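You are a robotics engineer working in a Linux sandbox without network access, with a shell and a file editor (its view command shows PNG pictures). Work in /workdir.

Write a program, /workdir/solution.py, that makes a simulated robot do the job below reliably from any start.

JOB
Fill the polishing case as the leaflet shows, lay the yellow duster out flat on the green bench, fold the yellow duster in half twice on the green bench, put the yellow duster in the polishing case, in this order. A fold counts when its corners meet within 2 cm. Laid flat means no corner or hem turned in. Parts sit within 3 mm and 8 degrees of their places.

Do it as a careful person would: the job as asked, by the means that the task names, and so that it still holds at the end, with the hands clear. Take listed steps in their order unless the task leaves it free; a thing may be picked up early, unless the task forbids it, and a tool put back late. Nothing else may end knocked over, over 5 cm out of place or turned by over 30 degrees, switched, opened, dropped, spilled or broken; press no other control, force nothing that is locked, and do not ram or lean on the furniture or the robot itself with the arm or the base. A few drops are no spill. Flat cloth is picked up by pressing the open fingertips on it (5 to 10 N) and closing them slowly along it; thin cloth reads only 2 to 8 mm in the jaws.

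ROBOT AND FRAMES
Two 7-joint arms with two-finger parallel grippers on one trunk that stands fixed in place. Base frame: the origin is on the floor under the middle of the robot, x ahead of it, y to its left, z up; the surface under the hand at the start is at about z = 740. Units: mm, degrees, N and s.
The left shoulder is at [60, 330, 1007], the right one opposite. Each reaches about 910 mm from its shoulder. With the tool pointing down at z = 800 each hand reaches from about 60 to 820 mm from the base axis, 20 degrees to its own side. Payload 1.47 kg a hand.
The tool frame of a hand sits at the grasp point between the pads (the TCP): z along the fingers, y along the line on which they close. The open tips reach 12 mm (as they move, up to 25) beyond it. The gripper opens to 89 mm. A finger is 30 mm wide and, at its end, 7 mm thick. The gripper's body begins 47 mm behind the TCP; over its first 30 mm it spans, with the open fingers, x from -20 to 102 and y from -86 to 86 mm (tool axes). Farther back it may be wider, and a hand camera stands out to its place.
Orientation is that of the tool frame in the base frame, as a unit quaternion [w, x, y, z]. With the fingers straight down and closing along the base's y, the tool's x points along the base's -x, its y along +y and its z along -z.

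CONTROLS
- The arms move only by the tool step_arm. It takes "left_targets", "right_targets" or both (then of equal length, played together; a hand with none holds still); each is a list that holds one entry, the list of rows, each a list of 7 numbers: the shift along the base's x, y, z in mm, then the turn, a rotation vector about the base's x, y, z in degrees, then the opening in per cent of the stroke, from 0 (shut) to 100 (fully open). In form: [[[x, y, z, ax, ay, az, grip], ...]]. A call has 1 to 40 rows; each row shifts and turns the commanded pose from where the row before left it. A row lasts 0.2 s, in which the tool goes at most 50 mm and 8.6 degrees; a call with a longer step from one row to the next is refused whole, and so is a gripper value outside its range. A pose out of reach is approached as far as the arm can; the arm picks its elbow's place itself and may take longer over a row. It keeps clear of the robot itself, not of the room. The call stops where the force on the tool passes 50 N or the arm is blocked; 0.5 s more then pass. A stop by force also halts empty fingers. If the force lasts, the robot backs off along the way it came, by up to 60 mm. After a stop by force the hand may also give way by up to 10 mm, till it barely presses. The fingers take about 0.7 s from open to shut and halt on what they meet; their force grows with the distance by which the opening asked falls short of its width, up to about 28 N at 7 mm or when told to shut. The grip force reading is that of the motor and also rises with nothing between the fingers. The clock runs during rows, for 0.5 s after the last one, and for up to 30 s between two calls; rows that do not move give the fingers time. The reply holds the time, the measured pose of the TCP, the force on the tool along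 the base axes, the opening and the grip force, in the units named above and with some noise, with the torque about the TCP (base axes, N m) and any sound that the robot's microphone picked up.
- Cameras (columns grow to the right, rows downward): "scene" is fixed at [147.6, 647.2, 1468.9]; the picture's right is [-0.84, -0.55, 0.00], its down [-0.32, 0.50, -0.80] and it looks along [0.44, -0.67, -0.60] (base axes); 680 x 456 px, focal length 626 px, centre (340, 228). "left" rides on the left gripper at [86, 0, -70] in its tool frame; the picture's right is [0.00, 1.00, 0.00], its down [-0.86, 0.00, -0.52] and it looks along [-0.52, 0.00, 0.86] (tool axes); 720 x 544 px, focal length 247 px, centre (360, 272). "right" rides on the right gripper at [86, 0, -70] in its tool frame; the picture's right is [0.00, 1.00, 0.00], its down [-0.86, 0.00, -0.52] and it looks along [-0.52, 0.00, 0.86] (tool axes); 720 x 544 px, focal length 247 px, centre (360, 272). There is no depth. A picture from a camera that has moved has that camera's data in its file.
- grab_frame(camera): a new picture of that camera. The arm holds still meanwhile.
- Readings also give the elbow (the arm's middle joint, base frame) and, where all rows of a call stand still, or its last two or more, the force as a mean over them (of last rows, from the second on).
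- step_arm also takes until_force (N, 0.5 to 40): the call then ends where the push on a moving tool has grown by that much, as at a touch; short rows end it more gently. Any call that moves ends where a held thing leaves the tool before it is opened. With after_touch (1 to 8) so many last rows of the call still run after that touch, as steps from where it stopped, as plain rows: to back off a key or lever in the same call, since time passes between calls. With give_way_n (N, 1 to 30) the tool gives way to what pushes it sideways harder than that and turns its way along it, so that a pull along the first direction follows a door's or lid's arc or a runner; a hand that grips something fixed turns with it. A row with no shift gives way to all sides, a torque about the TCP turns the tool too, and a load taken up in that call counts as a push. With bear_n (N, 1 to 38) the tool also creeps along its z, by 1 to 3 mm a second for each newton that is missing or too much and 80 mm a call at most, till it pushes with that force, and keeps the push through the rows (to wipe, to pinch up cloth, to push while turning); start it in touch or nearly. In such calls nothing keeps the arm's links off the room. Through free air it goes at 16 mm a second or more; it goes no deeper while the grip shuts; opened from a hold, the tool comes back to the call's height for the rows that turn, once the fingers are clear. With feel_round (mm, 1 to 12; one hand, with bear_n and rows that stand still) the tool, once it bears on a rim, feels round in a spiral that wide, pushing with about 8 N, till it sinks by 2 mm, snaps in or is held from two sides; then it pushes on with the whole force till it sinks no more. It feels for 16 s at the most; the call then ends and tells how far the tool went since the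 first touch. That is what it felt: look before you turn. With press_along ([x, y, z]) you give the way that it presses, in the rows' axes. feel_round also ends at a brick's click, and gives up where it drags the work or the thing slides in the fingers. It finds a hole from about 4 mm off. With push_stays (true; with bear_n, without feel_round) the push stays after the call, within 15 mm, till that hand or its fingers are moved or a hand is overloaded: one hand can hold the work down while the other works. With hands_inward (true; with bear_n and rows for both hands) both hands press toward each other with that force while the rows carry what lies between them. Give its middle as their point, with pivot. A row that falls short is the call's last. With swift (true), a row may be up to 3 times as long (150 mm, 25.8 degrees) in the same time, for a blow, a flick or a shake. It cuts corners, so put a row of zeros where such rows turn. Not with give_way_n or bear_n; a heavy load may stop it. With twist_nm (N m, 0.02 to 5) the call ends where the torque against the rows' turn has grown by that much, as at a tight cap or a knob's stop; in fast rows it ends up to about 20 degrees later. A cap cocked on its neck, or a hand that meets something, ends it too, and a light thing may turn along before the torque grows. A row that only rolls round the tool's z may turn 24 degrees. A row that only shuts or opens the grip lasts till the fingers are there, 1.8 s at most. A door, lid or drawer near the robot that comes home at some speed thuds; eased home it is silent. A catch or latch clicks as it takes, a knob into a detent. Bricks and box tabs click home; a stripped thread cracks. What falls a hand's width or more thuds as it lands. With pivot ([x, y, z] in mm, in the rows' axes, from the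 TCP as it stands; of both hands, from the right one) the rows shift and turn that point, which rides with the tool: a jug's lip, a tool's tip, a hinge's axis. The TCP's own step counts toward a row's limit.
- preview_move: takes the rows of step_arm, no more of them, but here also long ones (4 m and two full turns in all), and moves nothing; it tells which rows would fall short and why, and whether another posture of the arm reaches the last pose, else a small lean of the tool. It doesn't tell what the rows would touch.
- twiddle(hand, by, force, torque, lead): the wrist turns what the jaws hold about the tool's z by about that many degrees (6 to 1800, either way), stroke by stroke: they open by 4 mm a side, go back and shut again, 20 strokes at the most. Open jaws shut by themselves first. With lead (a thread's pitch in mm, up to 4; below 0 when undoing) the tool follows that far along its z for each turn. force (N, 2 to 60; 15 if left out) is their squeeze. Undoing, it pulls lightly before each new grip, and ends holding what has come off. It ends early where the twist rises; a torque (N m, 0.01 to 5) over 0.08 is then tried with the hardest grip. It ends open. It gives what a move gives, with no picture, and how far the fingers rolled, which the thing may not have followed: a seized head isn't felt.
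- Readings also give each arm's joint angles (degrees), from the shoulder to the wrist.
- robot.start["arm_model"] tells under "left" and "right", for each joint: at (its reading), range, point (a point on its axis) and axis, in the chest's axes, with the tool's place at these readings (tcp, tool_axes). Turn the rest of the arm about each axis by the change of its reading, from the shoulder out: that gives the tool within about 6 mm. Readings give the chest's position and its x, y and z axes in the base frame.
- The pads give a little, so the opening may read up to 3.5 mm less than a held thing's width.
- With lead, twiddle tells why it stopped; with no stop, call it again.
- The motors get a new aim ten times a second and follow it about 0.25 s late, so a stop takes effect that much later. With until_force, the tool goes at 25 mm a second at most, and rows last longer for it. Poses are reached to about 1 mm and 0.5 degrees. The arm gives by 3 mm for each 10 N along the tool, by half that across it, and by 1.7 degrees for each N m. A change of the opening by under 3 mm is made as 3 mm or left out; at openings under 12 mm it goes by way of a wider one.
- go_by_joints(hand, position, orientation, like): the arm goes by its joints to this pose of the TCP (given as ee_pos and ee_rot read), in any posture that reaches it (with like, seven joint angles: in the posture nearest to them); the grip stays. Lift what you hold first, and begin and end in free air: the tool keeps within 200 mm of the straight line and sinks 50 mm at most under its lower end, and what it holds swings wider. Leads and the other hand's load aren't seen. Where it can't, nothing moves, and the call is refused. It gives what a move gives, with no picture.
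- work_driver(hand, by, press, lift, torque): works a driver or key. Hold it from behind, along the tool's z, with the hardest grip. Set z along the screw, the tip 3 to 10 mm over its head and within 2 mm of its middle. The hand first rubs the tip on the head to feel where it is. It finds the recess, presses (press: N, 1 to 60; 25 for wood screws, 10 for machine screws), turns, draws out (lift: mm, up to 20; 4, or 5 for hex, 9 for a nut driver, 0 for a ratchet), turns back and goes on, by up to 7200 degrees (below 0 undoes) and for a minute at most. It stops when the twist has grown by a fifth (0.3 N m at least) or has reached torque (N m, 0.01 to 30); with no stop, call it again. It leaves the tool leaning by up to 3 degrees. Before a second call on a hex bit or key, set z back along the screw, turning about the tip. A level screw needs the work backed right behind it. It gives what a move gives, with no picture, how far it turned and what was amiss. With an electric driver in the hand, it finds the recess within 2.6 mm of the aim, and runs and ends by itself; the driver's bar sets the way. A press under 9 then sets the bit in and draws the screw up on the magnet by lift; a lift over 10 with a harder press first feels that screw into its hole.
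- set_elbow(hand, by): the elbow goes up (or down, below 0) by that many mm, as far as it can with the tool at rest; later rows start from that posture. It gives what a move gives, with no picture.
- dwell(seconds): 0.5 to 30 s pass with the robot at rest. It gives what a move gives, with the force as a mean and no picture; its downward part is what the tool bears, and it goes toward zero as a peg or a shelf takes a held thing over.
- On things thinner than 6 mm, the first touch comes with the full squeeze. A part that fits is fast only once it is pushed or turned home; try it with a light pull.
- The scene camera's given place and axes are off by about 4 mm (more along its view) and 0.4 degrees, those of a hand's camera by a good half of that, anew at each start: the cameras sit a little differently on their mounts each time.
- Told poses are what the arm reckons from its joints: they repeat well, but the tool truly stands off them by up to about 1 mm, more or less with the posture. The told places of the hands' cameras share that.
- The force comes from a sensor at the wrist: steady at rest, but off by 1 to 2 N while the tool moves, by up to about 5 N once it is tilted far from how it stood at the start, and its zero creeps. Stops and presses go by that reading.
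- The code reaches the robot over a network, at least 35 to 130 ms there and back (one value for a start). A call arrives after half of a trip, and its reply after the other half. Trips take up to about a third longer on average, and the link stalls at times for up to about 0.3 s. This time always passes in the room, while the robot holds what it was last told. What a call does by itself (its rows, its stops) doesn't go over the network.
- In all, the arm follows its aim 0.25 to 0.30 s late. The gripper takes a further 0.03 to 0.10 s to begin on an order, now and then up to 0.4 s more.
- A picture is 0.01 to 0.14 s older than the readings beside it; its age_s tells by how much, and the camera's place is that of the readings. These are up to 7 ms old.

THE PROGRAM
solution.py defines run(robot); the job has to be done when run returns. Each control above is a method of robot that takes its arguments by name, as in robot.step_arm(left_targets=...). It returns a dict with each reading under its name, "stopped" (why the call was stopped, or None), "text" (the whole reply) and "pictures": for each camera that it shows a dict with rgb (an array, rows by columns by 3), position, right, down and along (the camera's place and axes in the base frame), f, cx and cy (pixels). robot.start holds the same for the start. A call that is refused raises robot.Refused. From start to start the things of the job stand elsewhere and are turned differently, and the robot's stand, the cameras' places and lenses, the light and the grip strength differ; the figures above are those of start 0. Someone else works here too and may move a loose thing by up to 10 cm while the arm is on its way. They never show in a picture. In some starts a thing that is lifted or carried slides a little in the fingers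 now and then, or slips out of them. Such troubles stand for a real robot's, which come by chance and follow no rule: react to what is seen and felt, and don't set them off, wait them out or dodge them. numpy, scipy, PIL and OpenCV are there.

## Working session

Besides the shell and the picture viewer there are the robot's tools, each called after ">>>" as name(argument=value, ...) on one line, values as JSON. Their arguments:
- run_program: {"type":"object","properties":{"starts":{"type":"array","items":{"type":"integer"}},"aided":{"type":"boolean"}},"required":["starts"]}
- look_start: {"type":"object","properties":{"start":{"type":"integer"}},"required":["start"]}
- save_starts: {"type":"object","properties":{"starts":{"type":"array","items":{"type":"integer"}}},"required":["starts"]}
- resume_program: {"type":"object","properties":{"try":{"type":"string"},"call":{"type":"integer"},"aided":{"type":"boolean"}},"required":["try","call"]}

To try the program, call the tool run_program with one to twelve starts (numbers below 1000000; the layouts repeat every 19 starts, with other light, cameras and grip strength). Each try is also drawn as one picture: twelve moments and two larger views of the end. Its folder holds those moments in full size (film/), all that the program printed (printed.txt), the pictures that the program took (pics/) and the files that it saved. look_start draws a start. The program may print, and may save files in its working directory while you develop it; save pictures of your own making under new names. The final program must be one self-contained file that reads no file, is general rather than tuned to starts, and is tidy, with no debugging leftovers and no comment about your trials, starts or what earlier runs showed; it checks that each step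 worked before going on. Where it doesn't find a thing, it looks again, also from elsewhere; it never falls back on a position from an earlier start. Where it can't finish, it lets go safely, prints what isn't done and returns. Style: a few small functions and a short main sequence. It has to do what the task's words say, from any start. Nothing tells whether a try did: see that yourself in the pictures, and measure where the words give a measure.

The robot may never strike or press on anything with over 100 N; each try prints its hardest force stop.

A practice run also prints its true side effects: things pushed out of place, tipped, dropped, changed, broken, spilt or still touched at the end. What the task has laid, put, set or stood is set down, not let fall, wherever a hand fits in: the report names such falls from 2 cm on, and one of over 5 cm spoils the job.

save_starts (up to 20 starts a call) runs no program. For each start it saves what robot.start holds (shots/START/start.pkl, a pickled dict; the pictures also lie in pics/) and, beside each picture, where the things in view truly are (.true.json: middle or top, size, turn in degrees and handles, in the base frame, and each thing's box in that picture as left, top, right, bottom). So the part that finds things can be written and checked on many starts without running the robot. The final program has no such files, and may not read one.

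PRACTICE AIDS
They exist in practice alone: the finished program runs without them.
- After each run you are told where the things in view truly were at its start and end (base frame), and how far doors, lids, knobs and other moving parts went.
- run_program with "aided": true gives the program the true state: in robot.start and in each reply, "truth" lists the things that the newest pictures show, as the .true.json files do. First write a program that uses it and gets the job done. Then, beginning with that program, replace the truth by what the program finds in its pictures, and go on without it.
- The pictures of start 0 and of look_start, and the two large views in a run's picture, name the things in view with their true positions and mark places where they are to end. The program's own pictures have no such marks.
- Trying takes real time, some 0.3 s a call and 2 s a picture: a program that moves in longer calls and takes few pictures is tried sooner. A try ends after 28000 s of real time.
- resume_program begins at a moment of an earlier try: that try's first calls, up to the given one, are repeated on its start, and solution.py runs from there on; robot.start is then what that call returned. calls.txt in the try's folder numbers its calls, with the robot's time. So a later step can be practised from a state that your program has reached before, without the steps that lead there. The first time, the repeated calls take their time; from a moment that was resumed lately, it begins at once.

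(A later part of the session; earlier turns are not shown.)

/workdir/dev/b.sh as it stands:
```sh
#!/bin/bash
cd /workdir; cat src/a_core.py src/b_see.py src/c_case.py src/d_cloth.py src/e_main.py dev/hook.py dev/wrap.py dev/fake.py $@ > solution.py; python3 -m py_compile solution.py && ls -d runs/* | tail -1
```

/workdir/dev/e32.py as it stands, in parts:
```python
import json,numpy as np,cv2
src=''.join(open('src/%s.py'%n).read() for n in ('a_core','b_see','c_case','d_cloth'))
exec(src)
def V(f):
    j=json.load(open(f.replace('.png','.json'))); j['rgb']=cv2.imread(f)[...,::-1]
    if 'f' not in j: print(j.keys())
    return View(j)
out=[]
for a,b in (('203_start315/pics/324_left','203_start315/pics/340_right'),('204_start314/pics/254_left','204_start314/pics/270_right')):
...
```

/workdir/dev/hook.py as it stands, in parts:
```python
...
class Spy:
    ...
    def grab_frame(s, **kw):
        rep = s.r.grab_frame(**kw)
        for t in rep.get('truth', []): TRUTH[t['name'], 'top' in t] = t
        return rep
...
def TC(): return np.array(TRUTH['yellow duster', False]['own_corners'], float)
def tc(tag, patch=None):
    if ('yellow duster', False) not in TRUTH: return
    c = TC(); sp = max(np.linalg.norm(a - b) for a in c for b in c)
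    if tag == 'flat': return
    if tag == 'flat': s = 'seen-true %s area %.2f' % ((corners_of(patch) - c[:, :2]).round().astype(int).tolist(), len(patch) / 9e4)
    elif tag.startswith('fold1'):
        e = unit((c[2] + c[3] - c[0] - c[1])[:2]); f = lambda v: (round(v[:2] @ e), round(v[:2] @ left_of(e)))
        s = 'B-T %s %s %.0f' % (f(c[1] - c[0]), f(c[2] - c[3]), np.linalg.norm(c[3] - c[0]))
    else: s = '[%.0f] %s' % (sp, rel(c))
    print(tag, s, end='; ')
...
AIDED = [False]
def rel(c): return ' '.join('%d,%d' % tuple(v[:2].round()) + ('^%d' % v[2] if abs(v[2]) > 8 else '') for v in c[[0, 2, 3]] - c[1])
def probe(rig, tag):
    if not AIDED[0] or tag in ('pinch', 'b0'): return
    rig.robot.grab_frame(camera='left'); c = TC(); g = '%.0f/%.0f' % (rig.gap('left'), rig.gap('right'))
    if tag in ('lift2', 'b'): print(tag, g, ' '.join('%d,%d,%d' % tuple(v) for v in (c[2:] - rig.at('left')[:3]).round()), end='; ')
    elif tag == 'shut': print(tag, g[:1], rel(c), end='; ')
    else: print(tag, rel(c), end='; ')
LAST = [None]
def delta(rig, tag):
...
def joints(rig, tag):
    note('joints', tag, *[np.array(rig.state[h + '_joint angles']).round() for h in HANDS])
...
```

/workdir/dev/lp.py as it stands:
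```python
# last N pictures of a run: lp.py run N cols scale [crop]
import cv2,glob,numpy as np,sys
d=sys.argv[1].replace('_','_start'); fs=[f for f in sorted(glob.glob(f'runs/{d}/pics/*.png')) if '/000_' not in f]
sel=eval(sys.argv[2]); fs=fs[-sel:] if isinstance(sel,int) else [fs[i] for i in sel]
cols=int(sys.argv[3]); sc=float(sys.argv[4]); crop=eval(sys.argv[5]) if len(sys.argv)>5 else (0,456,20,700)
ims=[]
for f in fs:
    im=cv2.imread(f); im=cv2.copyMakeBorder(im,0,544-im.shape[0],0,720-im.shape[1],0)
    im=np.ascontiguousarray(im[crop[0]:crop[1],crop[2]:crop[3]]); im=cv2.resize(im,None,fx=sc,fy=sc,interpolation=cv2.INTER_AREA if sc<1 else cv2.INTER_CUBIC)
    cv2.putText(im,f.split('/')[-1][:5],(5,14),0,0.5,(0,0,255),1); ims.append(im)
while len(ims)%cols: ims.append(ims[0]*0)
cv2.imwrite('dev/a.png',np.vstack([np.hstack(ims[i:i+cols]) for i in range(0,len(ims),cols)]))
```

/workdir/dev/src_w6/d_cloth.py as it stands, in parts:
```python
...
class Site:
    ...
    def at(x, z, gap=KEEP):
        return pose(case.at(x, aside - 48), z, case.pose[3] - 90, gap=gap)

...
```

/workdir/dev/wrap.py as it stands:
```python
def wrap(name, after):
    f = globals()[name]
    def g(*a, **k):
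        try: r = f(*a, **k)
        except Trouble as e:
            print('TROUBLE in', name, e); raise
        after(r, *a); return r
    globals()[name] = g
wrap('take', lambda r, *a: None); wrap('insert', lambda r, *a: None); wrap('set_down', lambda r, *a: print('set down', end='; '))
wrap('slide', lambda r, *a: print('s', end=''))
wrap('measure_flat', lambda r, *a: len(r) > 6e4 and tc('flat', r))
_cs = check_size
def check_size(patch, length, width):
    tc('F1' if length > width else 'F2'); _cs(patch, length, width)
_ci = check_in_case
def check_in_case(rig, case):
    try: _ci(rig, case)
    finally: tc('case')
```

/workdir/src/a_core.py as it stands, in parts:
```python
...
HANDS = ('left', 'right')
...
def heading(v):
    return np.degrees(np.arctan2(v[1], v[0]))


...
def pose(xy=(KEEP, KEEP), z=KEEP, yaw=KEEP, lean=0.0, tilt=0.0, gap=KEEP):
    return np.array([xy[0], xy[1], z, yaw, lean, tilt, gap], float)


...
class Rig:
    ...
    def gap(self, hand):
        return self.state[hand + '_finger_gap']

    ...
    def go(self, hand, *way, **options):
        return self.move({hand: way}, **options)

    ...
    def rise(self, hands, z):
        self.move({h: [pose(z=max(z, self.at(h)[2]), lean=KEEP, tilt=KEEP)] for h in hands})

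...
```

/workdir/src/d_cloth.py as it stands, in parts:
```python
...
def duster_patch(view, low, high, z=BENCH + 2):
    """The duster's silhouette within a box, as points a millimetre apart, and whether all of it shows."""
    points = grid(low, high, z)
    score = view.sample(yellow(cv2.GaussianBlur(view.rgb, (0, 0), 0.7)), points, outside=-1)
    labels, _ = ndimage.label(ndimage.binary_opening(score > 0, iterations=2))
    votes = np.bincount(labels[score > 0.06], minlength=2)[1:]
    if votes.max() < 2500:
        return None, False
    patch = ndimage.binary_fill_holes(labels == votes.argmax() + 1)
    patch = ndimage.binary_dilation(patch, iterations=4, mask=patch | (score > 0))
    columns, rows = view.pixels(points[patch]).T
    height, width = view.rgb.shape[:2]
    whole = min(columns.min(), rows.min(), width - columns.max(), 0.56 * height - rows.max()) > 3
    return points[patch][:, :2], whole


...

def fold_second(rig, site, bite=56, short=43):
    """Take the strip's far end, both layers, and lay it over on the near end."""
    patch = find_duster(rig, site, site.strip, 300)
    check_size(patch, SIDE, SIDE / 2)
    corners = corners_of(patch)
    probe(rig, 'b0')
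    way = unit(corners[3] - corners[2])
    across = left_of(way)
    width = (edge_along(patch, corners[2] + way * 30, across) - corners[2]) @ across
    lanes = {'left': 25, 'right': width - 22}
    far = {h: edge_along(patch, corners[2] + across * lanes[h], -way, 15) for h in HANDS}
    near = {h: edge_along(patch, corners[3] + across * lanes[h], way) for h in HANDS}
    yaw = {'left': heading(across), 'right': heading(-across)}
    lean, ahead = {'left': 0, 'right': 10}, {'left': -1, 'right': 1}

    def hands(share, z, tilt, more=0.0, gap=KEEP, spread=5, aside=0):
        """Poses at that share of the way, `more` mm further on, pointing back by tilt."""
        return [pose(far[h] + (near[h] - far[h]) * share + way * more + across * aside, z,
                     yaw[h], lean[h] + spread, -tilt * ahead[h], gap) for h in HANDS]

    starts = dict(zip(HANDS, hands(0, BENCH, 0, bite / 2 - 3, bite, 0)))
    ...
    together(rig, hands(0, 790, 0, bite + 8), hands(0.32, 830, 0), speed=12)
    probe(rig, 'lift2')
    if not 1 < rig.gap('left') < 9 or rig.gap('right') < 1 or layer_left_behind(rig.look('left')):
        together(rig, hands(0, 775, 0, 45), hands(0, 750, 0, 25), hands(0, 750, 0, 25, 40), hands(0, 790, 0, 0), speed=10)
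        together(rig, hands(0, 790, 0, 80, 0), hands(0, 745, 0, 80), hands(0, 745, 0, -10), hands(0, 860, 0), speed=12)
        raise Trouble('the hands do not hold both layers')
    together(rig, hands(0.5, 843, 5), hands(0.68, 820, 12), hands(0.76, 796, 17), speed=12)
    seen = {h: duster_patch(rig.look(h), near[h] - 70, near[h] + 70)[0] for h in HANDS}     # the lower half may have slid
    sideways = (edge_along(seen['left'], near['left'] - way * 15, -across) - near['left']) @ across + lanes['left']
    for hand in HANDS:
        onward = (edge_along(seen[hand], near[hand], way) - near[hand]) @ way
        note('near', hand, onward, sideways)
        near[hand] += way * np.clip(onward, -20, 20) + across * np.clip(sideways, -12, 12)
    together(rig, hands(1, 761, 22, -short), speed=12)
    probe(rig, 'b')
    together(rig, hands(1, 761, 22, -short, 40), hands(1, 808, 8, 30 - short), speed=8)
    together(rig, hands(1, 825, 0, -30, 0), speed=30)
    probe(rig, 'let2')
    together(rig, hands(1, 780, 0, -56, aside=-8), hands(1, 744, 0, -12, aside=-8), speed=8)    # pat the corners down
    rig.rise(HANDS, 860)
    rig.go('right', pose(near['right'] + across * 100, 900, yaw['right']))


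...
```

View /workdir/dev/a.png

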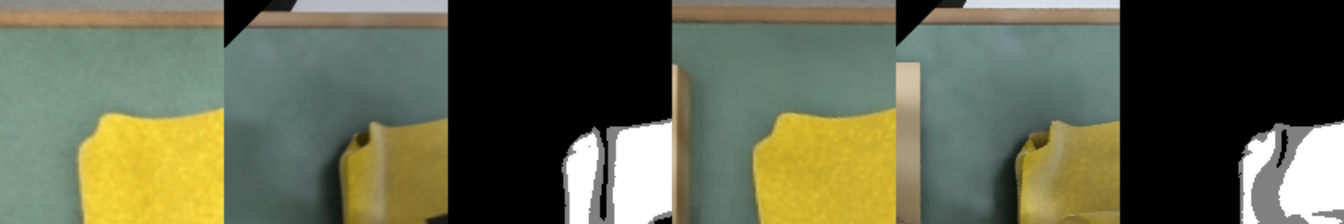

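```bash
cd /workdir; ls runs/201_start310; cat > dev/st.py <<'E'
import sys,glob,re,numpy as np
D={304:[[464,-141],[473,-146],[466,-147],[460,-149]],305:[[518,-238],[527,-242],[523,-247],[519,-246]],306:[[458,-135],[470,-138],[464,-145],[459,-143]],307:[[406,-90],[419,-92],[412,-94],[407,-94]],308:[[510,-95],[519,-97],[517,-100],[511,-99]],
309:[[414,-41],[426,-45],[416,-46],[411,-43]],310:[[417,-94],[424,-97],[414,-94],[408,-90]],311:[[509,-195],[520,-197],[524,-197],[516,-197]],312:[[480,-145],[493,-148],[488,-155],[484,-154]],313:[[515,-136],[522,-144],[521,-158],[514,-149]],314:[[461,-143],[461,-162],[467,-150],[464,-147]],315:[[469,-190],[474,-196],[458,-195],[456,-186]],316:[[469,-43],[478,-48],[467,-40],[461,-39]],317:[[522,-140],[528,-146],[520,-152],[514,-150]],318:[[402,-88],[413,-93],[394,-97],[391,-96]]}
for s,c in D.items():
    d=sorted(glob.glob(f'runs/20[01]_start{s}'))[-1]; c=np.array(c,float)
    n=open(d+'/notes.txt').read()
    L=re.findall(r'near left (\S+) (\S+)',n)[-1]; R=re.findall(r'near right (\S+)',n)[-1]
    g=[re.findall(r'g([\d.]+)',l) for l in open(d+'/joints.txt') if ' pinch ' in l][-1]
    print(s,L,R,g,c[2:].mean(0)-c[:2].mean(0), re.findall(r'edge (.*)',n)[0])
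E
python3 dev/st.py
```

```text
calls.txt
film
film.png
joints.txt
notes.txt
pics
printed.txt
solution.py
304 ('-5.92', '4.69') -20.48 ['6.4', '4.5'] [-5.5 -4.5] [41.7, -404.7] 87.56
305 ('6.56', '0.97') -5.86 ['6.5', '4.8'] [-1.5 -6.5] [0.7, -304.9] 97.29
306 ('-3.20', '0.73') -6.66 ['5.9', '12.9'] [-2.5 -7.5] [36.7, -402.6] 96.75
307 ('9.18', '6.86') -1.22 ['4.8', '10.7'] [-3. -3.] [44.6, -413.4] 95.47
308 ('-6.77', '1.85') -11.76 ['6.0', '4.4'] [-0.5 -3.5] [17.7, -408.4] 96.36
309 ('-2.95', '0.62') -13.09 ['5.2', '10.1'] [-6.5 -1.5] [56.8, -408.4] 85.68
310 ('-7.67', '-0.12') -9.18 ['6.5', '3.4'] [-9.5  3.5] [52.9, -407.3] 93.50
311 ('-3.12', '3.61') -17.96 ['5.5', '4.8'] [ 5.5 -1. ] [15.4, -357.4] 91.12
312 ('4.89', '-0.11') 1.45 ['5.9', '11.5'] [-0.5 -8. ] [30.8, -403.1] 97.06
313 ('3.77', '2.47') -10.04 ['6.5', '3.2'] [ -1.  -13.5] [5.0, -407.6] 94.03
314 ('0.38', '-3.36') -4.69 ['7.6', '2.8'] [4.5 4. ] [35.0, -397.5] 89.44
315 ('-11.28', '1.18') -16.74 ['6.5', '2.9'] [-14.5   2.5] [34.5, -356.2] 89.37
316 ('-6.79', '-2.26') -16.92 ['6.1', '11.8'] [-9.5  6. ] [41.2, -410.2] 84.50
317 ('-4.39', '5.83') -19.14 ['6.0', '11.2'] [-8. -8.] [14.2, -410.4] 87.89
318 ('-9.64', '3.99') -12.29 ['6.7', '12.0'] [-15.  -6.] [53.0, -413.0] 101.57
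```

```bash
cd /workdir; python3 - <<'E'
s=open('src/d_cloth.py').read()
s=s.replace("if votes.max() < 2500:","if votes.max() < min(2500, 0.03 * score.size):")
s=s.replace("def fold_second(rig, site, bite=56, short=43):","def fold_second(rig, site, bite=56, short=46):")
s=s.replace("    sideways = (edge_along","    probe(rig, 'mid')\n    sideways = (edge_along")
s=s.replace("near[hand] += way * np.clip(onward, -20, 20) +","near[hand] += way * np.clip(onward * (1.4 if hand == 'left' and onward < 0 else 1), -20, 20) +")
s=s.replace("    probe(rig, 'b0')\n","")
s=s.replace("    yaw = {'left': heading(across)","    probe(rig, 'b0', corners, far['left'], near['left'], far['right'], near['right'])\n    yaw = {'left': heading(across)")
s=s.replace("    rig.rise(HANDS, 860)\n    rig.go('right', pose(near","    rig.rise(HANDS, 860)\n    probe(rig, 'pat')\n    rig.go('right', pose(near")
open('src/d_cloth.py','w').write(s)
s=open('dev/hook.py').read()
a=s.index("def probe"); b=s.index("LAST = [None]")
s=s[:a]+'''import json
def log(tag, *more):
    open('probes.txt', 'a').write(json.dumps([tag, TC().tolist(), *[np.asarray(m).round(1).tolist() for m in more]]) + '\\n')
def probe(rig, tag, *more):
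    if not AIDED[0] or tag in ('pinch',): return
    rig.robot.grab_frame(camera='left'); log(tag, rig.at('left'), rig.at('right'), [rig.gap('left'), rig.gap('right')], *more)
'''+s[b:]
s=s.replace("    if tag == 'flat': return\n","    log(tag)\n    if tag in ('flat', 'F1'): return\n")
open('dev/hook.py','w').write(s)
E
sed -i "s/^wrap('slide'.*//; s/^wrap('take'.*//" dev/wrap.py; sed -i "s/^LOUD = .*/LOUD = ('force stop', 'TROUBLE')/" dev/hook.py; dev/b.sh dev/x_full.py
```

```text
runs/204_start314
```

>>> run_program(starts=[319,320,321,322,323,324,325,326,327,328,329,330], aided=true)

```text
start 319: the program ran to its end; ended at 486 s after 303 calls; force stops 0; side effects: none; picture: runs/205_start319/film.png
truly, at the start (base frame, mm): white compound bar middle [344.0, -166.0, 783.0], turned 176.0 degrees; red compound bar middle [400.0, -218.0, 783.0], turned -103.0 degrees; blue compound bar middle [351.0, -283.0, 783.0], turned -64.0 degrees; hard buffing wheel middle [369.0, -443.0, 762.0], turned 7.0 degrees; yellow duster middle [626.0, 235.0, 753.0], its own corners [[512.0, 161.0, 741.0], [730.0, 162.0, 741.0], [729.0, 319.0, 741.0], [527.0, 321.0, 741.0]], 40% lying open; green bench top [695.0, -242.0, 740.0], turned -90.0 degrees; polishing case top [534.0, -267.0, 758.0], turned -90.0 degrees; polishing case middle [534.0, -315.0, 779.0], turned -90.0 degrees; polishing board middle [492.0, -315.0, 746.0], turned -90.0 degrees
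truly, at the end (base frame, mm): white compound bar middle [459.0, -413.0, 805.0], turned 90.0 degrees; red compound bar middle [499.0, -413.0, 805.0], turned -90.0 degrees; blue compound bar middle [540.0, -412.0, 805.0], turned -89.0 degrees; hard buffing wheel middle [597.0, -413.0, 784.0], turned 32.0 degrees; yellow duster middle [538.0, -270.0, 763.0], its own corners [[460.0, -201.0, 759.0], [472.0, -204.0, 759.0], [467.0, -203.0, 762.0], [461.0, -203.0, 762.0]], 28% lying open; green bench top [695.0, -242.0, 740.0], turned -90.0 degrees; polishing case top [535.0, -267.0, 758.0], turned -90.0 degrees; polishing case middle [535.0, -314.0, 779.0], turned -90.0 degrees; polishing board middle [492.0, -315.0, 746.0], turned -90.0 degrees; red tape gun middle [694.0, 529.0, 769.0], turned 10.0 degrees
truly, parts that move: brown carton back wall turns from 90 (shut) to 0 (open) degrees: 178 at the start, 178 to 178 on the way, 178 at the end
F2 [17] -10,10 -2,14 -7,15; F2 [17] -11,9 -4,13 -10,14; case [12] -12,3 -5,1 -11,1;

start 320: the program ran to its end; ended at 526 s after 333 calls; force stops 0; side effects: none; picture: runs/205_start320/film.png
truly, at the start (base frame, mm): white compound bar middle [254.0, -163.0, 783.0], turned -33.0 degrees; red compound bar middle [274.0, -208.0, 783.0], turned -90.0 degrees; blue compound bar middle [259.0, -423.0, 783.0], turned -118.0 degrees; hard buffing wheel middle [269.0, -290.0, 762.0], turned 18.0 degrees; yellow duster middle [614.0, 292.0, 753.0], its own corners [[521.0, 194.0, 741.0], [732.0, 246.0, 741.0], [694.0, 398.0, 741.0], [498.0, 352.0, 741.0]], 40% lying open; green bench top [595.0, -192.0, 740.0], turned -90.0 degrees; polishing case top [434.0, -217.0, 758.0], turned -90.0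 degrees; polishing case middle [434.0, -265.0, 779.0], turned -90.0 degrees; polishing board middle [392.0, -265.0, 746.0], turned -90.0 degrees; polishing leaflet middle [685.0, -280.0, 873.0], turned -97.0 degrees
truly, at the end (base frame, mm): white compound bar middle [357.0, -360.0, 805.0], turned -91.0 degrees; red compound bar middle [397.0, -361.0, 805.0], turned -91.0 degrees; blue compound bar middle [438.0, -362.0, 805.0], turned -90.0 degrees; hard buffing wheel middle [495.0, -362.0, 784.0], turned 11.0 degrees; yellow duster middle [434.0, -213.0, 762.0], its own corners [[364.0, -142.0, 759.0], [374.0, -144.0, 758.0], [367.0, -140.0, 765.0], [361.0, -143.0, 759.0]], 28% lying open; green bench top [595.0, -192.0, 740.0], turned -90.0 degrees; polishing case top [435.0, -216.0, 758.0], turned -91.0 degrees; polishing case middle [435.0, -264.0, 779.0], turned -91.0 degrees; red tape gun middle [594.0, 579.0, 769.0], turned 10.0 degrees; polishing board middle [392.0, -265.0, 746.0], turned -90.0 degrees; polishing leaflet middle [685.0, -280.0, 873.0], turned -97.0 degrees
TROUBLE the end of the bench is not to be seen
F2 [13] -9,5 -8,9 -11,6; F2 [14] -9,4 -8,11 -11,6; case [13] -10,2 -7,4 -13,1;

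start 321: the program ran to its end; ended at 509 s after 323 calls; force stops 0; side effects: none; picture: runs/205_start321/film.png
truly, at the start (base frame, mm): white compound bar middle [335.0, -95.0, 783.0], turned 59.0 degrees; red compound bar middle [330.0, -11.0, 751.0], turned 177.0 degrees; blue compound bar middle [351.0, -226.0, 783.0], turned -88.0 degrees; hard buffing wheel middle [325.0, -162.0, 762.0], turned -70.0 degrees; yellow duster middle [648.0, 306.0, 753.0], its own corners [[543.0, 219.0, 741.0], [759.0, 245.0, 741.0], [740.0, 401.0, 741.0], [540.0, 379.0, 741.0]], 40% lying open; green bench top [645.0, -142.0, 740.0], turned -90.0 degrees; polishing case top [484.0, -167.0, 758.0], turned -90.0 degrees; polishing case middle [484.0, -215.0, 779.0], turned -90.0 degrees; polishing board middle [442.0, -215.0, 746.0], turned -90.0 degrees; polishing leaflet middle [744.0, -188.0, 873.0], turned -88.0 degrees
truly, at the end (base frame, mm): white compound bar middle [408.0, -313.0, 805.0], turned 90.0 degrees; red compound bar middle [448.0, -313.0, 805.0], turned 90.0 degrees; blue compound bar middle [488.0, -313.0, 805.0], turned -90.0 degrees; hard buffing wheel middle [546.0, -314.0, 784.0], turned -105.0 degrees; yellow duster middle [488.0, -170.0, 763.0], its own corners [[415.0, -97.0, 759.0], [425.0, -104.0, 759.0], [415.0, -104.0, 763.0], [409.0, -106.0, 759.0]], 29% lying open; polishing case top [484.0, -168.0, 758.0], turned -90.0 degrees; polishing case middle [484.0, -215.0, 779.0], turned -90.0 degrees; polishing board middle [442.0, -215.0, 746.0], turned -90.0 degrees
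truly, parts that move: brown carton right bottom flap turns from 90 (shut) to 0 (open) degrees: -0 at the start, -0 to -0 on the way, -0 at the end; brown carton back bottom flap turns from 90 (shut) to 0 (open) degrees: 0 at the start, 0 to 0 on the way, 0 at the end; brown carton right wall turns from 90 (shut) to 0 (open) degrees: 2 at the start, 2 to 2 on the way, 2 at the end; brown carton back wall turns from 90 (shut) to 0 (open) degrees: 178 at the start, 178 to 178 on the way, 178 at the end
F2 [16] -9,12 -7,9 -14,7; F2 [16] -10,10 -9,12 -15,6; case [16] -10,7 -10,0 -16,-2;

start 322: the program ran to its end; ended at 508 s after 323 calls; force stops 0; side effects: none; picture: runs/205_start322/film.png
truly, at the start (base frame, mm): white compound bar middle [301.0, -63.0, 783.0], turned -104.0 degrees; red compound bar middle [336.0, -127.0, 783.0], turned 125.0 degrees; blue compound bar middle [324.0, -176.0, 783.0], turned -90.0 degrees; hard buffing wheel middle [276.0, -269.0, 758.0], turned -116.0 degrees; yellow duster middle [627.0, 425.0, 753.0], its own corners [[498.0, 382.0, 741.0], [710.0, 329.0, 741.0], [747.0, 481.0, 741.0], [553.0, 533.0, 741.0]], 40% lying open; green bench top [645.0, -92.0, 740.0], turned -90.0 degrees; polishing case top [484.0, -117.0, 758.0], turned -90.0 degrees; polishing case middle [484.0, -165.0, 779.0], turned -90.0 degrees; polishing board middle [442.0, -165.0, 746.0], turned -90.0 degrees
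truly, at the end (base frame, mm): white compound bar middle [408.0, -263.0, 805.0], turned -90.0 degrees; red compound bar middle [448.0, -263.0, 805.0], turned 90.0 degrees; blue compound bar middle [488.0, -263.0, 805.0], turned -90.0 degrees; hard buffing wheel middle [546.0, -263.0, 784.0], turned -89.0 degrees; yellow duster middle [484.0, -115.0, 761.0], its own corners [[406.0, -43.0, 759.0], [415.0, -45.0, 759.0], [419.0, -49.0, 763.0], [414.0, -45.0, 763.0]], 28% lying open; green bench top [645.0, -92.0, 740.0], turned -90.0 degrees; polishing case top [484.0, -118.0, 758.0], turned -90.0 degrees; polishing case middle [484.0, -165.0, 779.0], turned -90.0 degrees
truly, parts that move: brown carton back bottom flap turns from 90 (shut) to 0 (open) degrees: 0 at the start, 0 to 0 on the way, 0 at the end; brown carton right wall turns from 90 (shut) to 0 (open) degrees: 2 at the start, 2 to 2 on the way, 2 at the end; brown carton back wall turns from 90 (shut) to 0 (open) degrees: 178 at the start, 178 to 178 on the way, 178 at the end
F2 [13] -9,5 3,2 0,6; F2 [15] -8,6 4,5 0,8; case [15] -9,2 4,-4 -1,0;

start 323: the program ran to its end; ended at 519 s after 315 calls; force stops 0; side effects: none; picture: runs/205_start323/film.png
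truly, at the start (base frame, mm): white compound bar middle [391.0, -273.0, 783.0], turned 133.0 degrees; red compound bar middle [359.0, -195.0, 783.0], turned 77.0 degrees; blue compound bar middle [365.0, -415.0, 783.0], turned 171.0 degrees; hard buffing wheel middle [329.0, -339.0, 758.0], turned -69.0 degrees; yellow duster middle [709.0, 323.0, 753.0], its own corners [[586.0, 264.0, 741.0], [803.0, 238.0, 741.0], [821.0, 393.0, 741.0], [621.0, 420.0, 741.0]], 40% lying open; green bench top [695.0, -192.0, 740.0], turned -90.0 degrees; polishing case top [534.0, -217.0, 758.0], turned -90.0 degrees; polishing case middle [534.0, -265.0, 779.0], turned -90.0 degrees; polishing board middle [492.0, -265.0, 746.0], turned -90.0 degrees
truly, at the end (base frame, mm): white compound bar middle [458.0, -363.0, 805.0], turned 90.0 degrees; red compound bar middle [499.0, -362.0, 805.0], turned 90.0 degrees; blue compound bar middle [538.0, -362.0, 805.0], turned -90.0 degrees; hard buffing wheel middle [597.0, -362.0, 784.0], turned -30.0 degrees; yellow duster middle [539.0, -215.0, 762.0], its own corners [[466.0, -143.0, 759.0], [474.0, -144.0, 759.0], [472.0, -150.0, 764.0], [463.0, -144.0, 763.0]], 27% lying open; green bench top [695.0, -192.0, 740.0], turned -90.0 degrees; polishing case top [534.0, -217.0, 758.0], turned -90.0 degrees; polishing case middle [534.0, -265.0, 779.0], turned -90.0 degrees; polishing board middle [492.0, -265.0, 746.0], turned -90.0 degrees
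F2 [15] -7,5 0,7 -8,13; F2 [16] -6,5 1,8 -7,14; case [12] -8,1 -2,-6 -11,0;

start 324: the program ran to its end; ended at 529 s after 332 calls; force stops 0; side effects: none; picture: runs/205_start324/film.png
truly, at the start (base frame, mm): white compound bar middle [390.0, -189.0, 771.0], turned -172.0 degrees; red compound bar middle [431.0, -245.0, 783.0], turned -28.0 degrees; blue compound bar middle [379.0, -531.0, 771.0], turned -52.0 degrees; hard buffing wheel middle [423.0, -460.0, 762.0], turned -90.0 degrees; yellow duster middle [714.0, 233.0, 753.0], its own corners [[601.0, 157.0, 741.0], [819.0, 162.0, 741.0], [814.0, 319.0, 741.0], [613.0, 317.0, 741.0]], 40% lying open; green bench top [745.0, -292.0, 740.0], turned -90.0 degrees; polishing case top [584.0, -317.0, 758.0], turned -90.0 degrees; polishing board middle [542.0, -365.0, 746.0], turned -90.0 degrees; polishing case middle [584.0, -365.0, 779.0], turned -90.0 degrees
truly, at the end (base frame, mm): white compound bar middle [524.0, -457.0, 805.0], turned 92.0 degrees; red compound bar middle [564.0, -456.0, 805.0], turned -89.0 degrees; blue compound bar middle [605.0, -455.0, 805.0], turned -88.0 degrees; hard buffing wheel middle [662.0, -452.0, 784.0], turned -69.0 degrees; yellow duster middle [595.0, -300.0, 761.0], its own corners [[513.0, -228.0, 759.0], [524.0, -231.0, 759.0], [533.0, -232.0, 762.0], [529.0, -228.0, 762.0]], 27% lying open; green bench top [745.0, -292.0, 740.0], turned -90.0 degrees; polishing case top [596.0, -309.0, 758.0], turned -88.0 degrees; polishing case middle [597.0, -357.0, 779.0], turned -88.0 degrees; polishing board middle [556.0, -358.0, 746.0], turned -88.0 degrees; red tape gun middle [744.0, 479.0, 769.0], turned 10.0 degrees
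truly, parts that move: brown carton right bottom flap turns from 90 (shut) to 0 (open) degrees: -0 at the start, -0 to -0 on the way, -0 at the end; brown carton back bottom flap turns from 90 (shut) to 0 (open) degrees: 0 at the start, 0 to 0 on the way, 0 at the end
F2 [20] -8,5 12,5 7,8; F2 [24] -8,5 13,9^11 9,11; case [21] -11,3 9,-1 5,3;

start 325: the program ran to its end; ended at 699 s after 494 calls; force stops 0; side effects: none; picture: runs/205_start325/film.png
truly, at the start (base frame, mm): white compound bar middle [389.0, -290.0, 783.0], turned 0.0 degrees; red compound bar middle [366.0, -218.0, 783.0], turned 150.0 degrees; blue compound bar middle [371.0, -341.0, 783.0], turned 42.0 degrees; hard buffing wheel middle [327.0, -404.0, 758.0], turned 8.0 degrees; yellow duster middle [691.0, 271.0, 753.0], its own corners [[583.0, 189.0, 741.0], [800.0, 207.0, 741.0], [786.0, 363.0, 741.0], [585.0, 349.0, 741.0]], 39% lying open; green bench top [695.0, -192.0, 740.0], turned -90.0 degrees; polishing case top [534.0, -217.0, 758.0], turned -90.0 degrees; polishing case middle [534.0, -265.0, 779.0], turned -90.0 degrees; polishing board middle [492.0, -265.0, 746.0], turned -90.0 degrees
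truly, at the end (base frame, mm): white compound bar middle [458.0, -361.0, 805.0], turned -90.0 degrees; red compound bar middle [499.0, -360.0, 805.0], turned 90.0 degrees; blue compound bar middle [538.0, -360.0, 805.0], turned 90.0 degrees; hard buffing wheel middle [596.0, -360.0, 784.0], turned 35.0 degrees; yellow duster middle [388.0, 321.0, 744.0], its own corners [[307.0, 387.0, 741.0], [318.0, 380.0, 741.0], [300.0, 366.0, 743.0], [303.0, 382.0, 744.0]], 28% lying open; green bench top [695.0, -192.0, 740.0], turned -90.0 degrees; polishing case top [534.0, -215.0, 758.0], turned -90.0 degrees; polishing case middle [534.0, -263.0, 779.0], turned -90.0 degrees; polishing board middle [492.0, -265.0, 746.0], turned -90.0 degrees
truly, parts that move: brown carton back bottom flap turns from 90 (shut) to 0 (open) degrees: 0 at the start, 0 to 0 on the way, 0 at the end
F2 [16] -10,9 -8,0 -15,4; F2 [16] -11,8 -6,5 -15,3; F2 [16] -11,8 -7,5 -15,3; F2 [16] -11,8 -7,5 -15,3; F2 [17] -11,8 -7,5 -16,3; TROUBLE the folded duster does not slide to the end of the bench
F2 [17] -11,8 -7,5 -16,3; F2 [16] -9,10 -5,1 -14,6; F2 [16] -10,8 -8,-1 -15,4; F2 [16] -10,8 -8,-1 -15,4; F2 [16] -10,9 -11,-5 -15,4; TROUBLE the folded duster does not slide to the end of the bench
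F2 [17] -10,9 -13,-7 -15,4; F2 [16] -12,6 -8,3 -15,1; F2 [17] -12,6 -7,5 -16,1; F2 [17] -12,7 -7,6 -16,2; F2 [17] -12,7 -7,6 -16,2; TROUBLE the folded duster does not slide to the end of the bench
F2 [17] -12,7 -7,6 -16,2; F2 [16] -11,8 -10,-1 -16,3; F2 [15] -11,7 -11,-3 -15,2; F2 [15] -11,7 -13,-6 -15,2; F2 [20] -11,7 -17,-11 -15,2; Not done: put it in the case (the folded duster does not slide to the end of the bench)

start 326: the program ran to its end; ended at 535 s after 331 calls; force stops 0; side effects: none; picture: runs/205_start326/film.png
truly, at the start (base frame, mm): white compound bar middle [306.0, -245.0, 783.0], turned 136.0 degrees; red compound bar middle [339.0, -62.0, 783.0], turned -1.0 degrees; blue compound bar middle [295.0, -202.0, 783.0], turned -176.0 degrees; hard buffing wheel middle [306.0, -356.0, 762.0], turned 94.0 degrees; yellow duster middle [582.0, 388.0, 753.0], its own corners [[479.0, 299.0, 741.0], [695.0, 329.0, 741.0], [672.0, 485.0, 741.0], [472.0, 459.0, 741.0]], 40% lying open; green bench top [645.0, -142.0, 740.0], turned -90.0 degrees; polishing case top [484.0, -167.0, 758.0], turned -90.0 degrees; polishing case middle [484.0, -215.0, 779.0], turned -90.0 degrees; polishing board middle [442.0, -215.0, 746.0], turned -90.0 degrees
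truly, at the end (base frame, mm): white compound bar middle [408.0, -312.0, 805.0], turned 89.0 degrees; red compound bar middle [448.0, -313.0, 805.0], turned -91.0 degrees; blue compound bar middle [488.0, -313.0, 805.0], turned 89.0 degrees; hard buffing wheel middle [546.0, -314.0, 784.0], turned 97.0 degrees; yellow duster middle [489.0, -165.0, 762.0], its own corners [[417.0, -86.0, 759.0], [426.0, -89.0, 759.0], [428.0, -95.0, 764.0], [424.0, -93.0, 763.0]], 27% lying open; green bench top [645.0, -142.0, 740.0], turned -90.0 degrees; polishing case top [486.0, -168.0, 758.0], turned -91.0 degrees; polishing case middle [485.0, -215.0, 779.0], turned -91.0 degrees; polishing board middle [442.0, -215.0, 746.0], turned -90.0 degrees; red tape gun middle [644.0, 629.0, 769.0], turned 10.0 degrees
truly, parts that move: brown carton back bottom flap turns from 90 (shut) to 0 (open) degrees: 0 at the start, 0 to 0 on the way, 0 at the end; brown carton back wall turns from 90 (shut) to 0 (open) degrees: 178 at the start, 178 to 178 on the way, 178 at the end
TROUBLE the fingers did not shut on the part
F2 [15] -10,3 3,3 -2,4; F2 [14] -10,2 3,3 -1,4; case [15] -9,3 2,-6 -2,-4;

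start 327: the program ran to its end; ended at 485 s after 297 calls; force stops 0; side effects: none; picture: runs/205_start327/film.png
truly, at the start (base frame, mm): white compound bar middle [398.0, -209.0, 783.0], turned -22.0 degrees; red compound bar middle [407.0, -101.0, 783.0], turned 65.0 degrees; blue compound bar middle [426.0, -266.0, 783.0], turned -4.0 degrees; hard buffing wheel middle [404.0, -334.0, 762.0], turned -163.0 degrees; yellow duster middle [706.0, 368.0, 753.0], its own corners [[589.0, 299.0, 741.0], [807.0, 291.0, 741.0], [812.0, 448.0, 741.0], [611.0, 458.0, 741.0]], 39% lying open; green bench top [745.0, -142.0, 740.0], turned -90.0 degrees; polishing case top [584.0, -167.0, 758.0], turned -90.0 degrees; polishing board middle [542.0, -215.0, 746.0], turned -90.0 degrees; polishing case middle [584.0, -215.0, 779.0], turned -90.0 degrees
truly, at the end (base frame, mm): white compound bar middle [509.0, -313.0, 805.0], turned -91.0 degrees; red compound bar middle [548.0, -313.0, 805.0], turned 90.0 degrees; blue compound bar middle [589.0, -313.0, 805.0], turned -90.0 degrees; hard buffing wheel middle [646.0, -312.0, 784.0], turned -170.0 degrees; yellow duster middle [586.0, -163.0, 762.0], its own corners [[512.0, -88.0, 759.0], [523.0, -89.0, 759.0], [521.0, -95.0, 764.0], [517.0, -92.0, 763.0]], 27% lying open; green bench top [745.0, -142.0, 740.0], turned -90.0 degrees; polishing case top [584.0, -167.0, 758.0], turned -90.0 degrees; polishing case middle [584.0, -215.0, 779.0], turned -90.0 degrees
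F2 [10] -9,4 0,3 -3,5; F2 [11] -10,5 -1,5 -4,7; case [12] -11,1 -2,-6 -6,-3;

start 328: the program ran to its end; ended at 545 s after 343 calls; force stops 0; side effects: none; picture: runs/205_start328/film.png
truly, at the start (base frame, mm): white compound bar middle [340.0, -250.0, 783.0], turned -78.0 degrees; red compound bar middle [324.0, -108.0, 783.0], turned -90.0 degrees; blue compound bar middle [334.0, -201.0, 783.0], turned -146.0 degrees; hard buffing wheel middle [298.0, -312.0, 762.0], turned 99.0 degrees; yellow duster middle [607.0, 356.0, 753.0], its own corners [[511.0, 260.0, 741.0], [724.0, 306.0, 741.0], [690.0, 459.0, 741.0], [493.0, 420.0, 741.0]], 40% lying open; green bench top [645.0, -92.0, 740.0], turned -90.0 degrees; polishing case top [484.0, -117.0, 758.0], turned -90.0 degrees; polishing case middle [484.0, -165.0, 779.0], turned -90.0 degrees; polishing board middle [442.0, -165.0, 746.0], turned -90.0 degrees; polishing leaflet middle [756.0, -65.0, 873.0], turned -88.0 degrees
truly, at the end (base frame, mm): white compound bar middle [395.0, -255.0, 805.0], turned -90.0 degrees; red compound bar middle [435.0, -254.0, 805.0], turned -90.0 degrees; blue compound bar middle [475.0, -255.0, 805.0], turned -90.0 degrees; hard buffing wheel middle [532.0, -255.0, 784.0], turned 79.0 degrees; yellow duster middle [476.0, -104.0, 762.0], its own corners [[402.0, -32.0, 759.0], [414.0, -33.0, 758.0], [406.0, -35.0, 763.0], [402.0, -34.0, 762.0]], 27% lying open; green bench top [645.0, -92.0, 740.0], turned -90.0 degrees; polishing case top [472.0, -109.0, 758.0], turned -90.0 degrees; polishing case middle [471.0, -157.0, 779.0], turned -90.0 degrees
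F2 [12] -11,3 -7,3 -11,3; F2 [14] -11,5 -8,7 -11,7; case [13] -12,1 -8,-2 -12,-1;

start 329: the program ran to its end; ended at 546 s after 337 calls; force stops 0; side effects: none; picture: runs/205_start329/film.png
truly, at the start (base frame, mm): white compound bar middle [315.0, -63.0, 783.0], turned -171.0 degrees; red compound bar middle [292.0, -115.0, 783.0], turned -5.0 degrees; blue compound bar middle [342.0, -275.0, 783.0], turned -145.0 degrees; hard buffing wheel middle [313.0, -385.0, 759.0], turned -111.0 degrees; yellow duster middle [638.0, 332.0, 753.0], its own corners [[510.0, 289.0, 741.0], [721.0, 237.0, 741.0], [758.0, 389.0, 741.0], [563.0, 440.0, 741.0]], 40% lying open; green bench top [645.0, -142.0, 740.0], turned -90.0 degrees; polishing case top [484.0, -167.0, 758.0], turned -90.0 degrees; polishing case middle [484.0, -215.0, 779.0], turned -90.0 degrees; polishing board middle [442.0, -215.0, 746.0], turned -90.0 degrees; polishing leaflet middle [763.0, -80.0, 873.0], turned -96.0 degrees
truly, at the end (base frame, mm): white compound bar middle [408.0, -316.0, 805.0], turned 90.0 degrees; red compound bar middle [448.0, -316.0, 805.0], turned -90.0 degrees; blue compound bar middle [488.0, -316.0, 805.0], turned -90.0 degrees; hard buffing wheel middle [546.0, -316.0, 784.0], turned 28.0 degrees; yellow duster middle [484.0, -166.0, 762.0], its own corners [[405.0, -92.0, 759.0], [414.0, -98.0, 759.0], [417.0, -103.0, 765.0], [414.0, -99.0, 765.0]], 28% lying open; polishing case top [484.0, -170.0, 758.0], turned -90.0 degrees; polishing case middle [484.0, -218.0, 779.0], turned -90.0 degrees; polishing board middle [442.0, -215.0, 746.0], turned -90.0 degrees
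TROUBLE the fingers did not shut on the part
F2 [13] -9,7 3,2 0,5; F2 [15] -9,7 3,4 0,7; case [17] -9,6 3,-5 0,-1;

start 330: the program ran to its end; ended at 465 s after 297 calls; force stops 0; side effects: none; picture: runs/205_start330/film.png
truly, at the start (base frame, mm): white compound bar middle [397.0, -202.0, 783.0], turned 176.0 degrees; red compound bar middle [410.0, -279.0, 783.0], turned -64.0 degrees; blue compound bar middle [393.0, -362.0, 783.0], turned -172.0 degrees; hard buffing wheel middle [398.0, -419.0, 762.0], turned -7.0 degrees; yellow duster middle [734.0, 222.0, 753.0], its own corners [[621.0, 147.0, 741.0], [839.0, 150.0, 741.0], [836.0, 307.0, 741.0], [635.0, 307.0, 741.0]], 39% lying open; green bench top [745.0, -242.0, 740.0], turned -90.0 degrees; polishing case top [584.0, -267.0, 758.0], turned -90.0 degrees; polishing board middle [542.0, -315.0, 746.0], turned -90.0 degrees; polishing case middle [584.0, -315.0, 779.0], turned -90.0 degrees
truly, at the end (base frame, mm): white compound bar middle [508.0, -413.0, 805.0], turned 91.0 degrees; red compound bar middle [548.0, -413.0, 805.0], turned -90.0 degrees; blue compound bar middle [588.0, -413.0, 805.0], turned -89.0 degrees; hard buffing wheel middle [646.0, -413.0, 784.0], turned 14.0 degrees; yellow duster middle [585.0, -265.0, 762.0], its own corners [[511.0, -190.0, 759.0], [521.0, -192.0, 759.0], [517.0, -198.0, 764.0], [513.0, -197.0, 763.0]], 28% lying open; green bench top [745.0, -242.0, 740.0], turned -90.0 degrees; polishing case top [584.0, -267.0, 758.0], turned -90.0 degrees; polishing case middle [584.0, -315.0, 779.0], turned -90.0 degrees; polishing board middle [542.0, -315.0, 746.0], turned -90.0 degrees
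F2 [11] -9,6 -3,5 -6,4; F2 [11] -9,6 -3,7 -6,6; case [11] -10,2 -4,-6 -8,-5;
```

```bash
cd /workdir; grep edge runs/205_start325/notes.txt | head -6; grep -n -E "look_from|look " runs/205_start325/joints.txt | awk '$1 ~ /:4[0-9][0-9]/' | cut -c1-70 | head -12;  ls runs/205_start325/pics | grep png | tail -32 | tr '\n' ' '; echo; ls runs/205_start320/pics | grep png | tail -18 | tr '\n' ' '
```

```text
edge [32.2, -411.8] 95.78
edge [-2.3, -13.5] 97.08
edge [-2.4, -12.8] 96.71
edge [-2.4, -13.0] 97.10
edge [-3.4, -13.0] 97.47
edge [-14.2, 117.0] 98.78
194:407 look [552 84 846] g4.0 [24 22 1 110 6 46 118] | [574 -35 843] 
196:412 look [412 68 819] g4.0 [36 3 1 147 -29 16 159] | [436 -51 818]
197:413 look [412 68 819] g4.0 [36 3 1 147 -29 16 159] | [436 -51 818]
204:428 look_from [354 64 883] g0.0 [156 21 -116 142 30 49 115] | [383
205:430 look_from [354 64 883] g0.0 [156 21 -116 142 30 49 115] | [499
206:431 look [354 64 883] g0.0 [156 21 -116 142 30 49 115] | [499 -273
209:438 look_from [354 64 974] g0.0 [155 33 -124 132 33 69 111] | [360
210:441 look_from [382 323 974] g0.0 [144 35 -148 142 19 70 74] | [360
211:442 look [382 323 974] g0.0 [144 35 -148 142 19 70 74] | [360 -520
213:447 look [442 31 970] g88.8 [113 13 -80 113 14 66 118] | [360 -520
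219:459 look [380 404 971] g88.8 [112 42 -134 141 30 74 50] | [360 -52
225:468 look [379 404 969] g88.8 [111 42 -134 141 30 74 49] | [360 -52
327_left.png 334_left.png 342_left.png 349_left.png 368_left.png 372_left.png 375_left.png 378_left.png 381_left.png 384_left.png 392_left.png 399_left.png 406_left.png 414_left.png 432_left.png 435_left.png 439_left.png 442_left.png 449_left.png 456_left.png 463_left.png 471_left.png 489_left.png 493_left.png 496_left.png 500_left.png 503_left.png 506_left.png 513_left.png 520_left.png 528_left.png 535_left.png 
285_left.png 287_right.png 288_left.png 291_left.png 294_left.png 297_left.png 302_right.png 310_left.png 314_left.png 318_left.png 322_left.png 326_left.png 341_left.png 344_left.png 352_left.png 357_left.png 363_left.png 371_right.png 
```

```bash
cd /workdir; ls runs/205_start325/pics | grep png | tail -40 | head -9 | tr '\n' ' '; python3 dev/lp.py 205_325 "[-35,-34,-33,-32]" 4 0.5; cp dev/a.png dev/b.png; python3 dev/lp.py 205_320 "[-11,-10,-9,-8]" 4 0.5; python3 -c "
import cv2,numpy as np
cv2.imwrite('dev/a.png',np.vstack([cv2.imread('dev/b.png'),cv2.imread('dev/a.png')]))"; grep -n "look_from\|look " runs/205_start320/joints.txt | tail -28 | cut -c1-70 | head -20
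```

```text
294_right.png 295_left.png 297_left.png 300_left.png 304_left.png 309_right.png 316_left.png 320_left.png 327_left.png 193:403 look [384 65 819] g5.2 [35 0 4 151 -30 16 161] | [405 -46 819]
194:404 look [384 65 819] g5.2 [35 0 4 151 -30 16 161] | [405 -46 819]
201:419 look_from [341 69 884] g0.0 [-13 -20 54 144 27 47 115] | [355 
202:421 look_from [341 69 884] g0.0 [-13 -20 54 144 27 47 115] | [396 
203:422 look [341 69 884] g0.0 [-13 -20 54 144 27 47 115] | [396 -274 
206:428 look_from [341 70 974] g0.0 [-10 -29 45 135 27 65 114] | [360 
207:430 look_from [281 324 974] g0.0 [-13 -55 11 157 10 78 81] | [360 
208:432 look [281 324 974] g0.0 [-14 -55 12 157 10 78 81] | [360 -520 
209:432 look_from [281 324 974] g0.0 [-14 -55 12 157 10 78 81] | [360 
210:434 look_from [282 230 974] g0.0 [-7 -54 24 154 20 78 94] | [360 -
211:435 look [282 231 974] g0.0 [-7 -54 24 154 20 78 94] | [360 -520 1
212:436 look_from [282 231 974] g0.0 [-7 -54 24 154 20 78 94] | [360 -
213:438 look_from [281 143 974] g0.0 [-5 -47 36 146 26 76 105] | [360 
214:439 look [281 144 974] g0.0 [-5 -47 36 147 26 76 105] | [360 -520 
215:440 look_from [281 144 974] g0.0 [-5 -47 36 147 26 76 105] | [360 
216:441 look_from [282 54 974] g0.0 [-8 -37 49 136 28 72 116] | [360 -
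217:442 look [282 54 974] g0.0 [-8 -37 49 136 28 72 116] | [360 -520 1
218:443 look_from [282 54 974] g0.0 [-8 -37 49 136 28 72 116] | [360 -
219:444 look_from [279 108 975] g0.0 [-4 -44 40 144 28 74 109] | [360 
220:446 look [279 108 975] g0.0 [-4 -44 40 144 28 74 109] | [360 -520 
```

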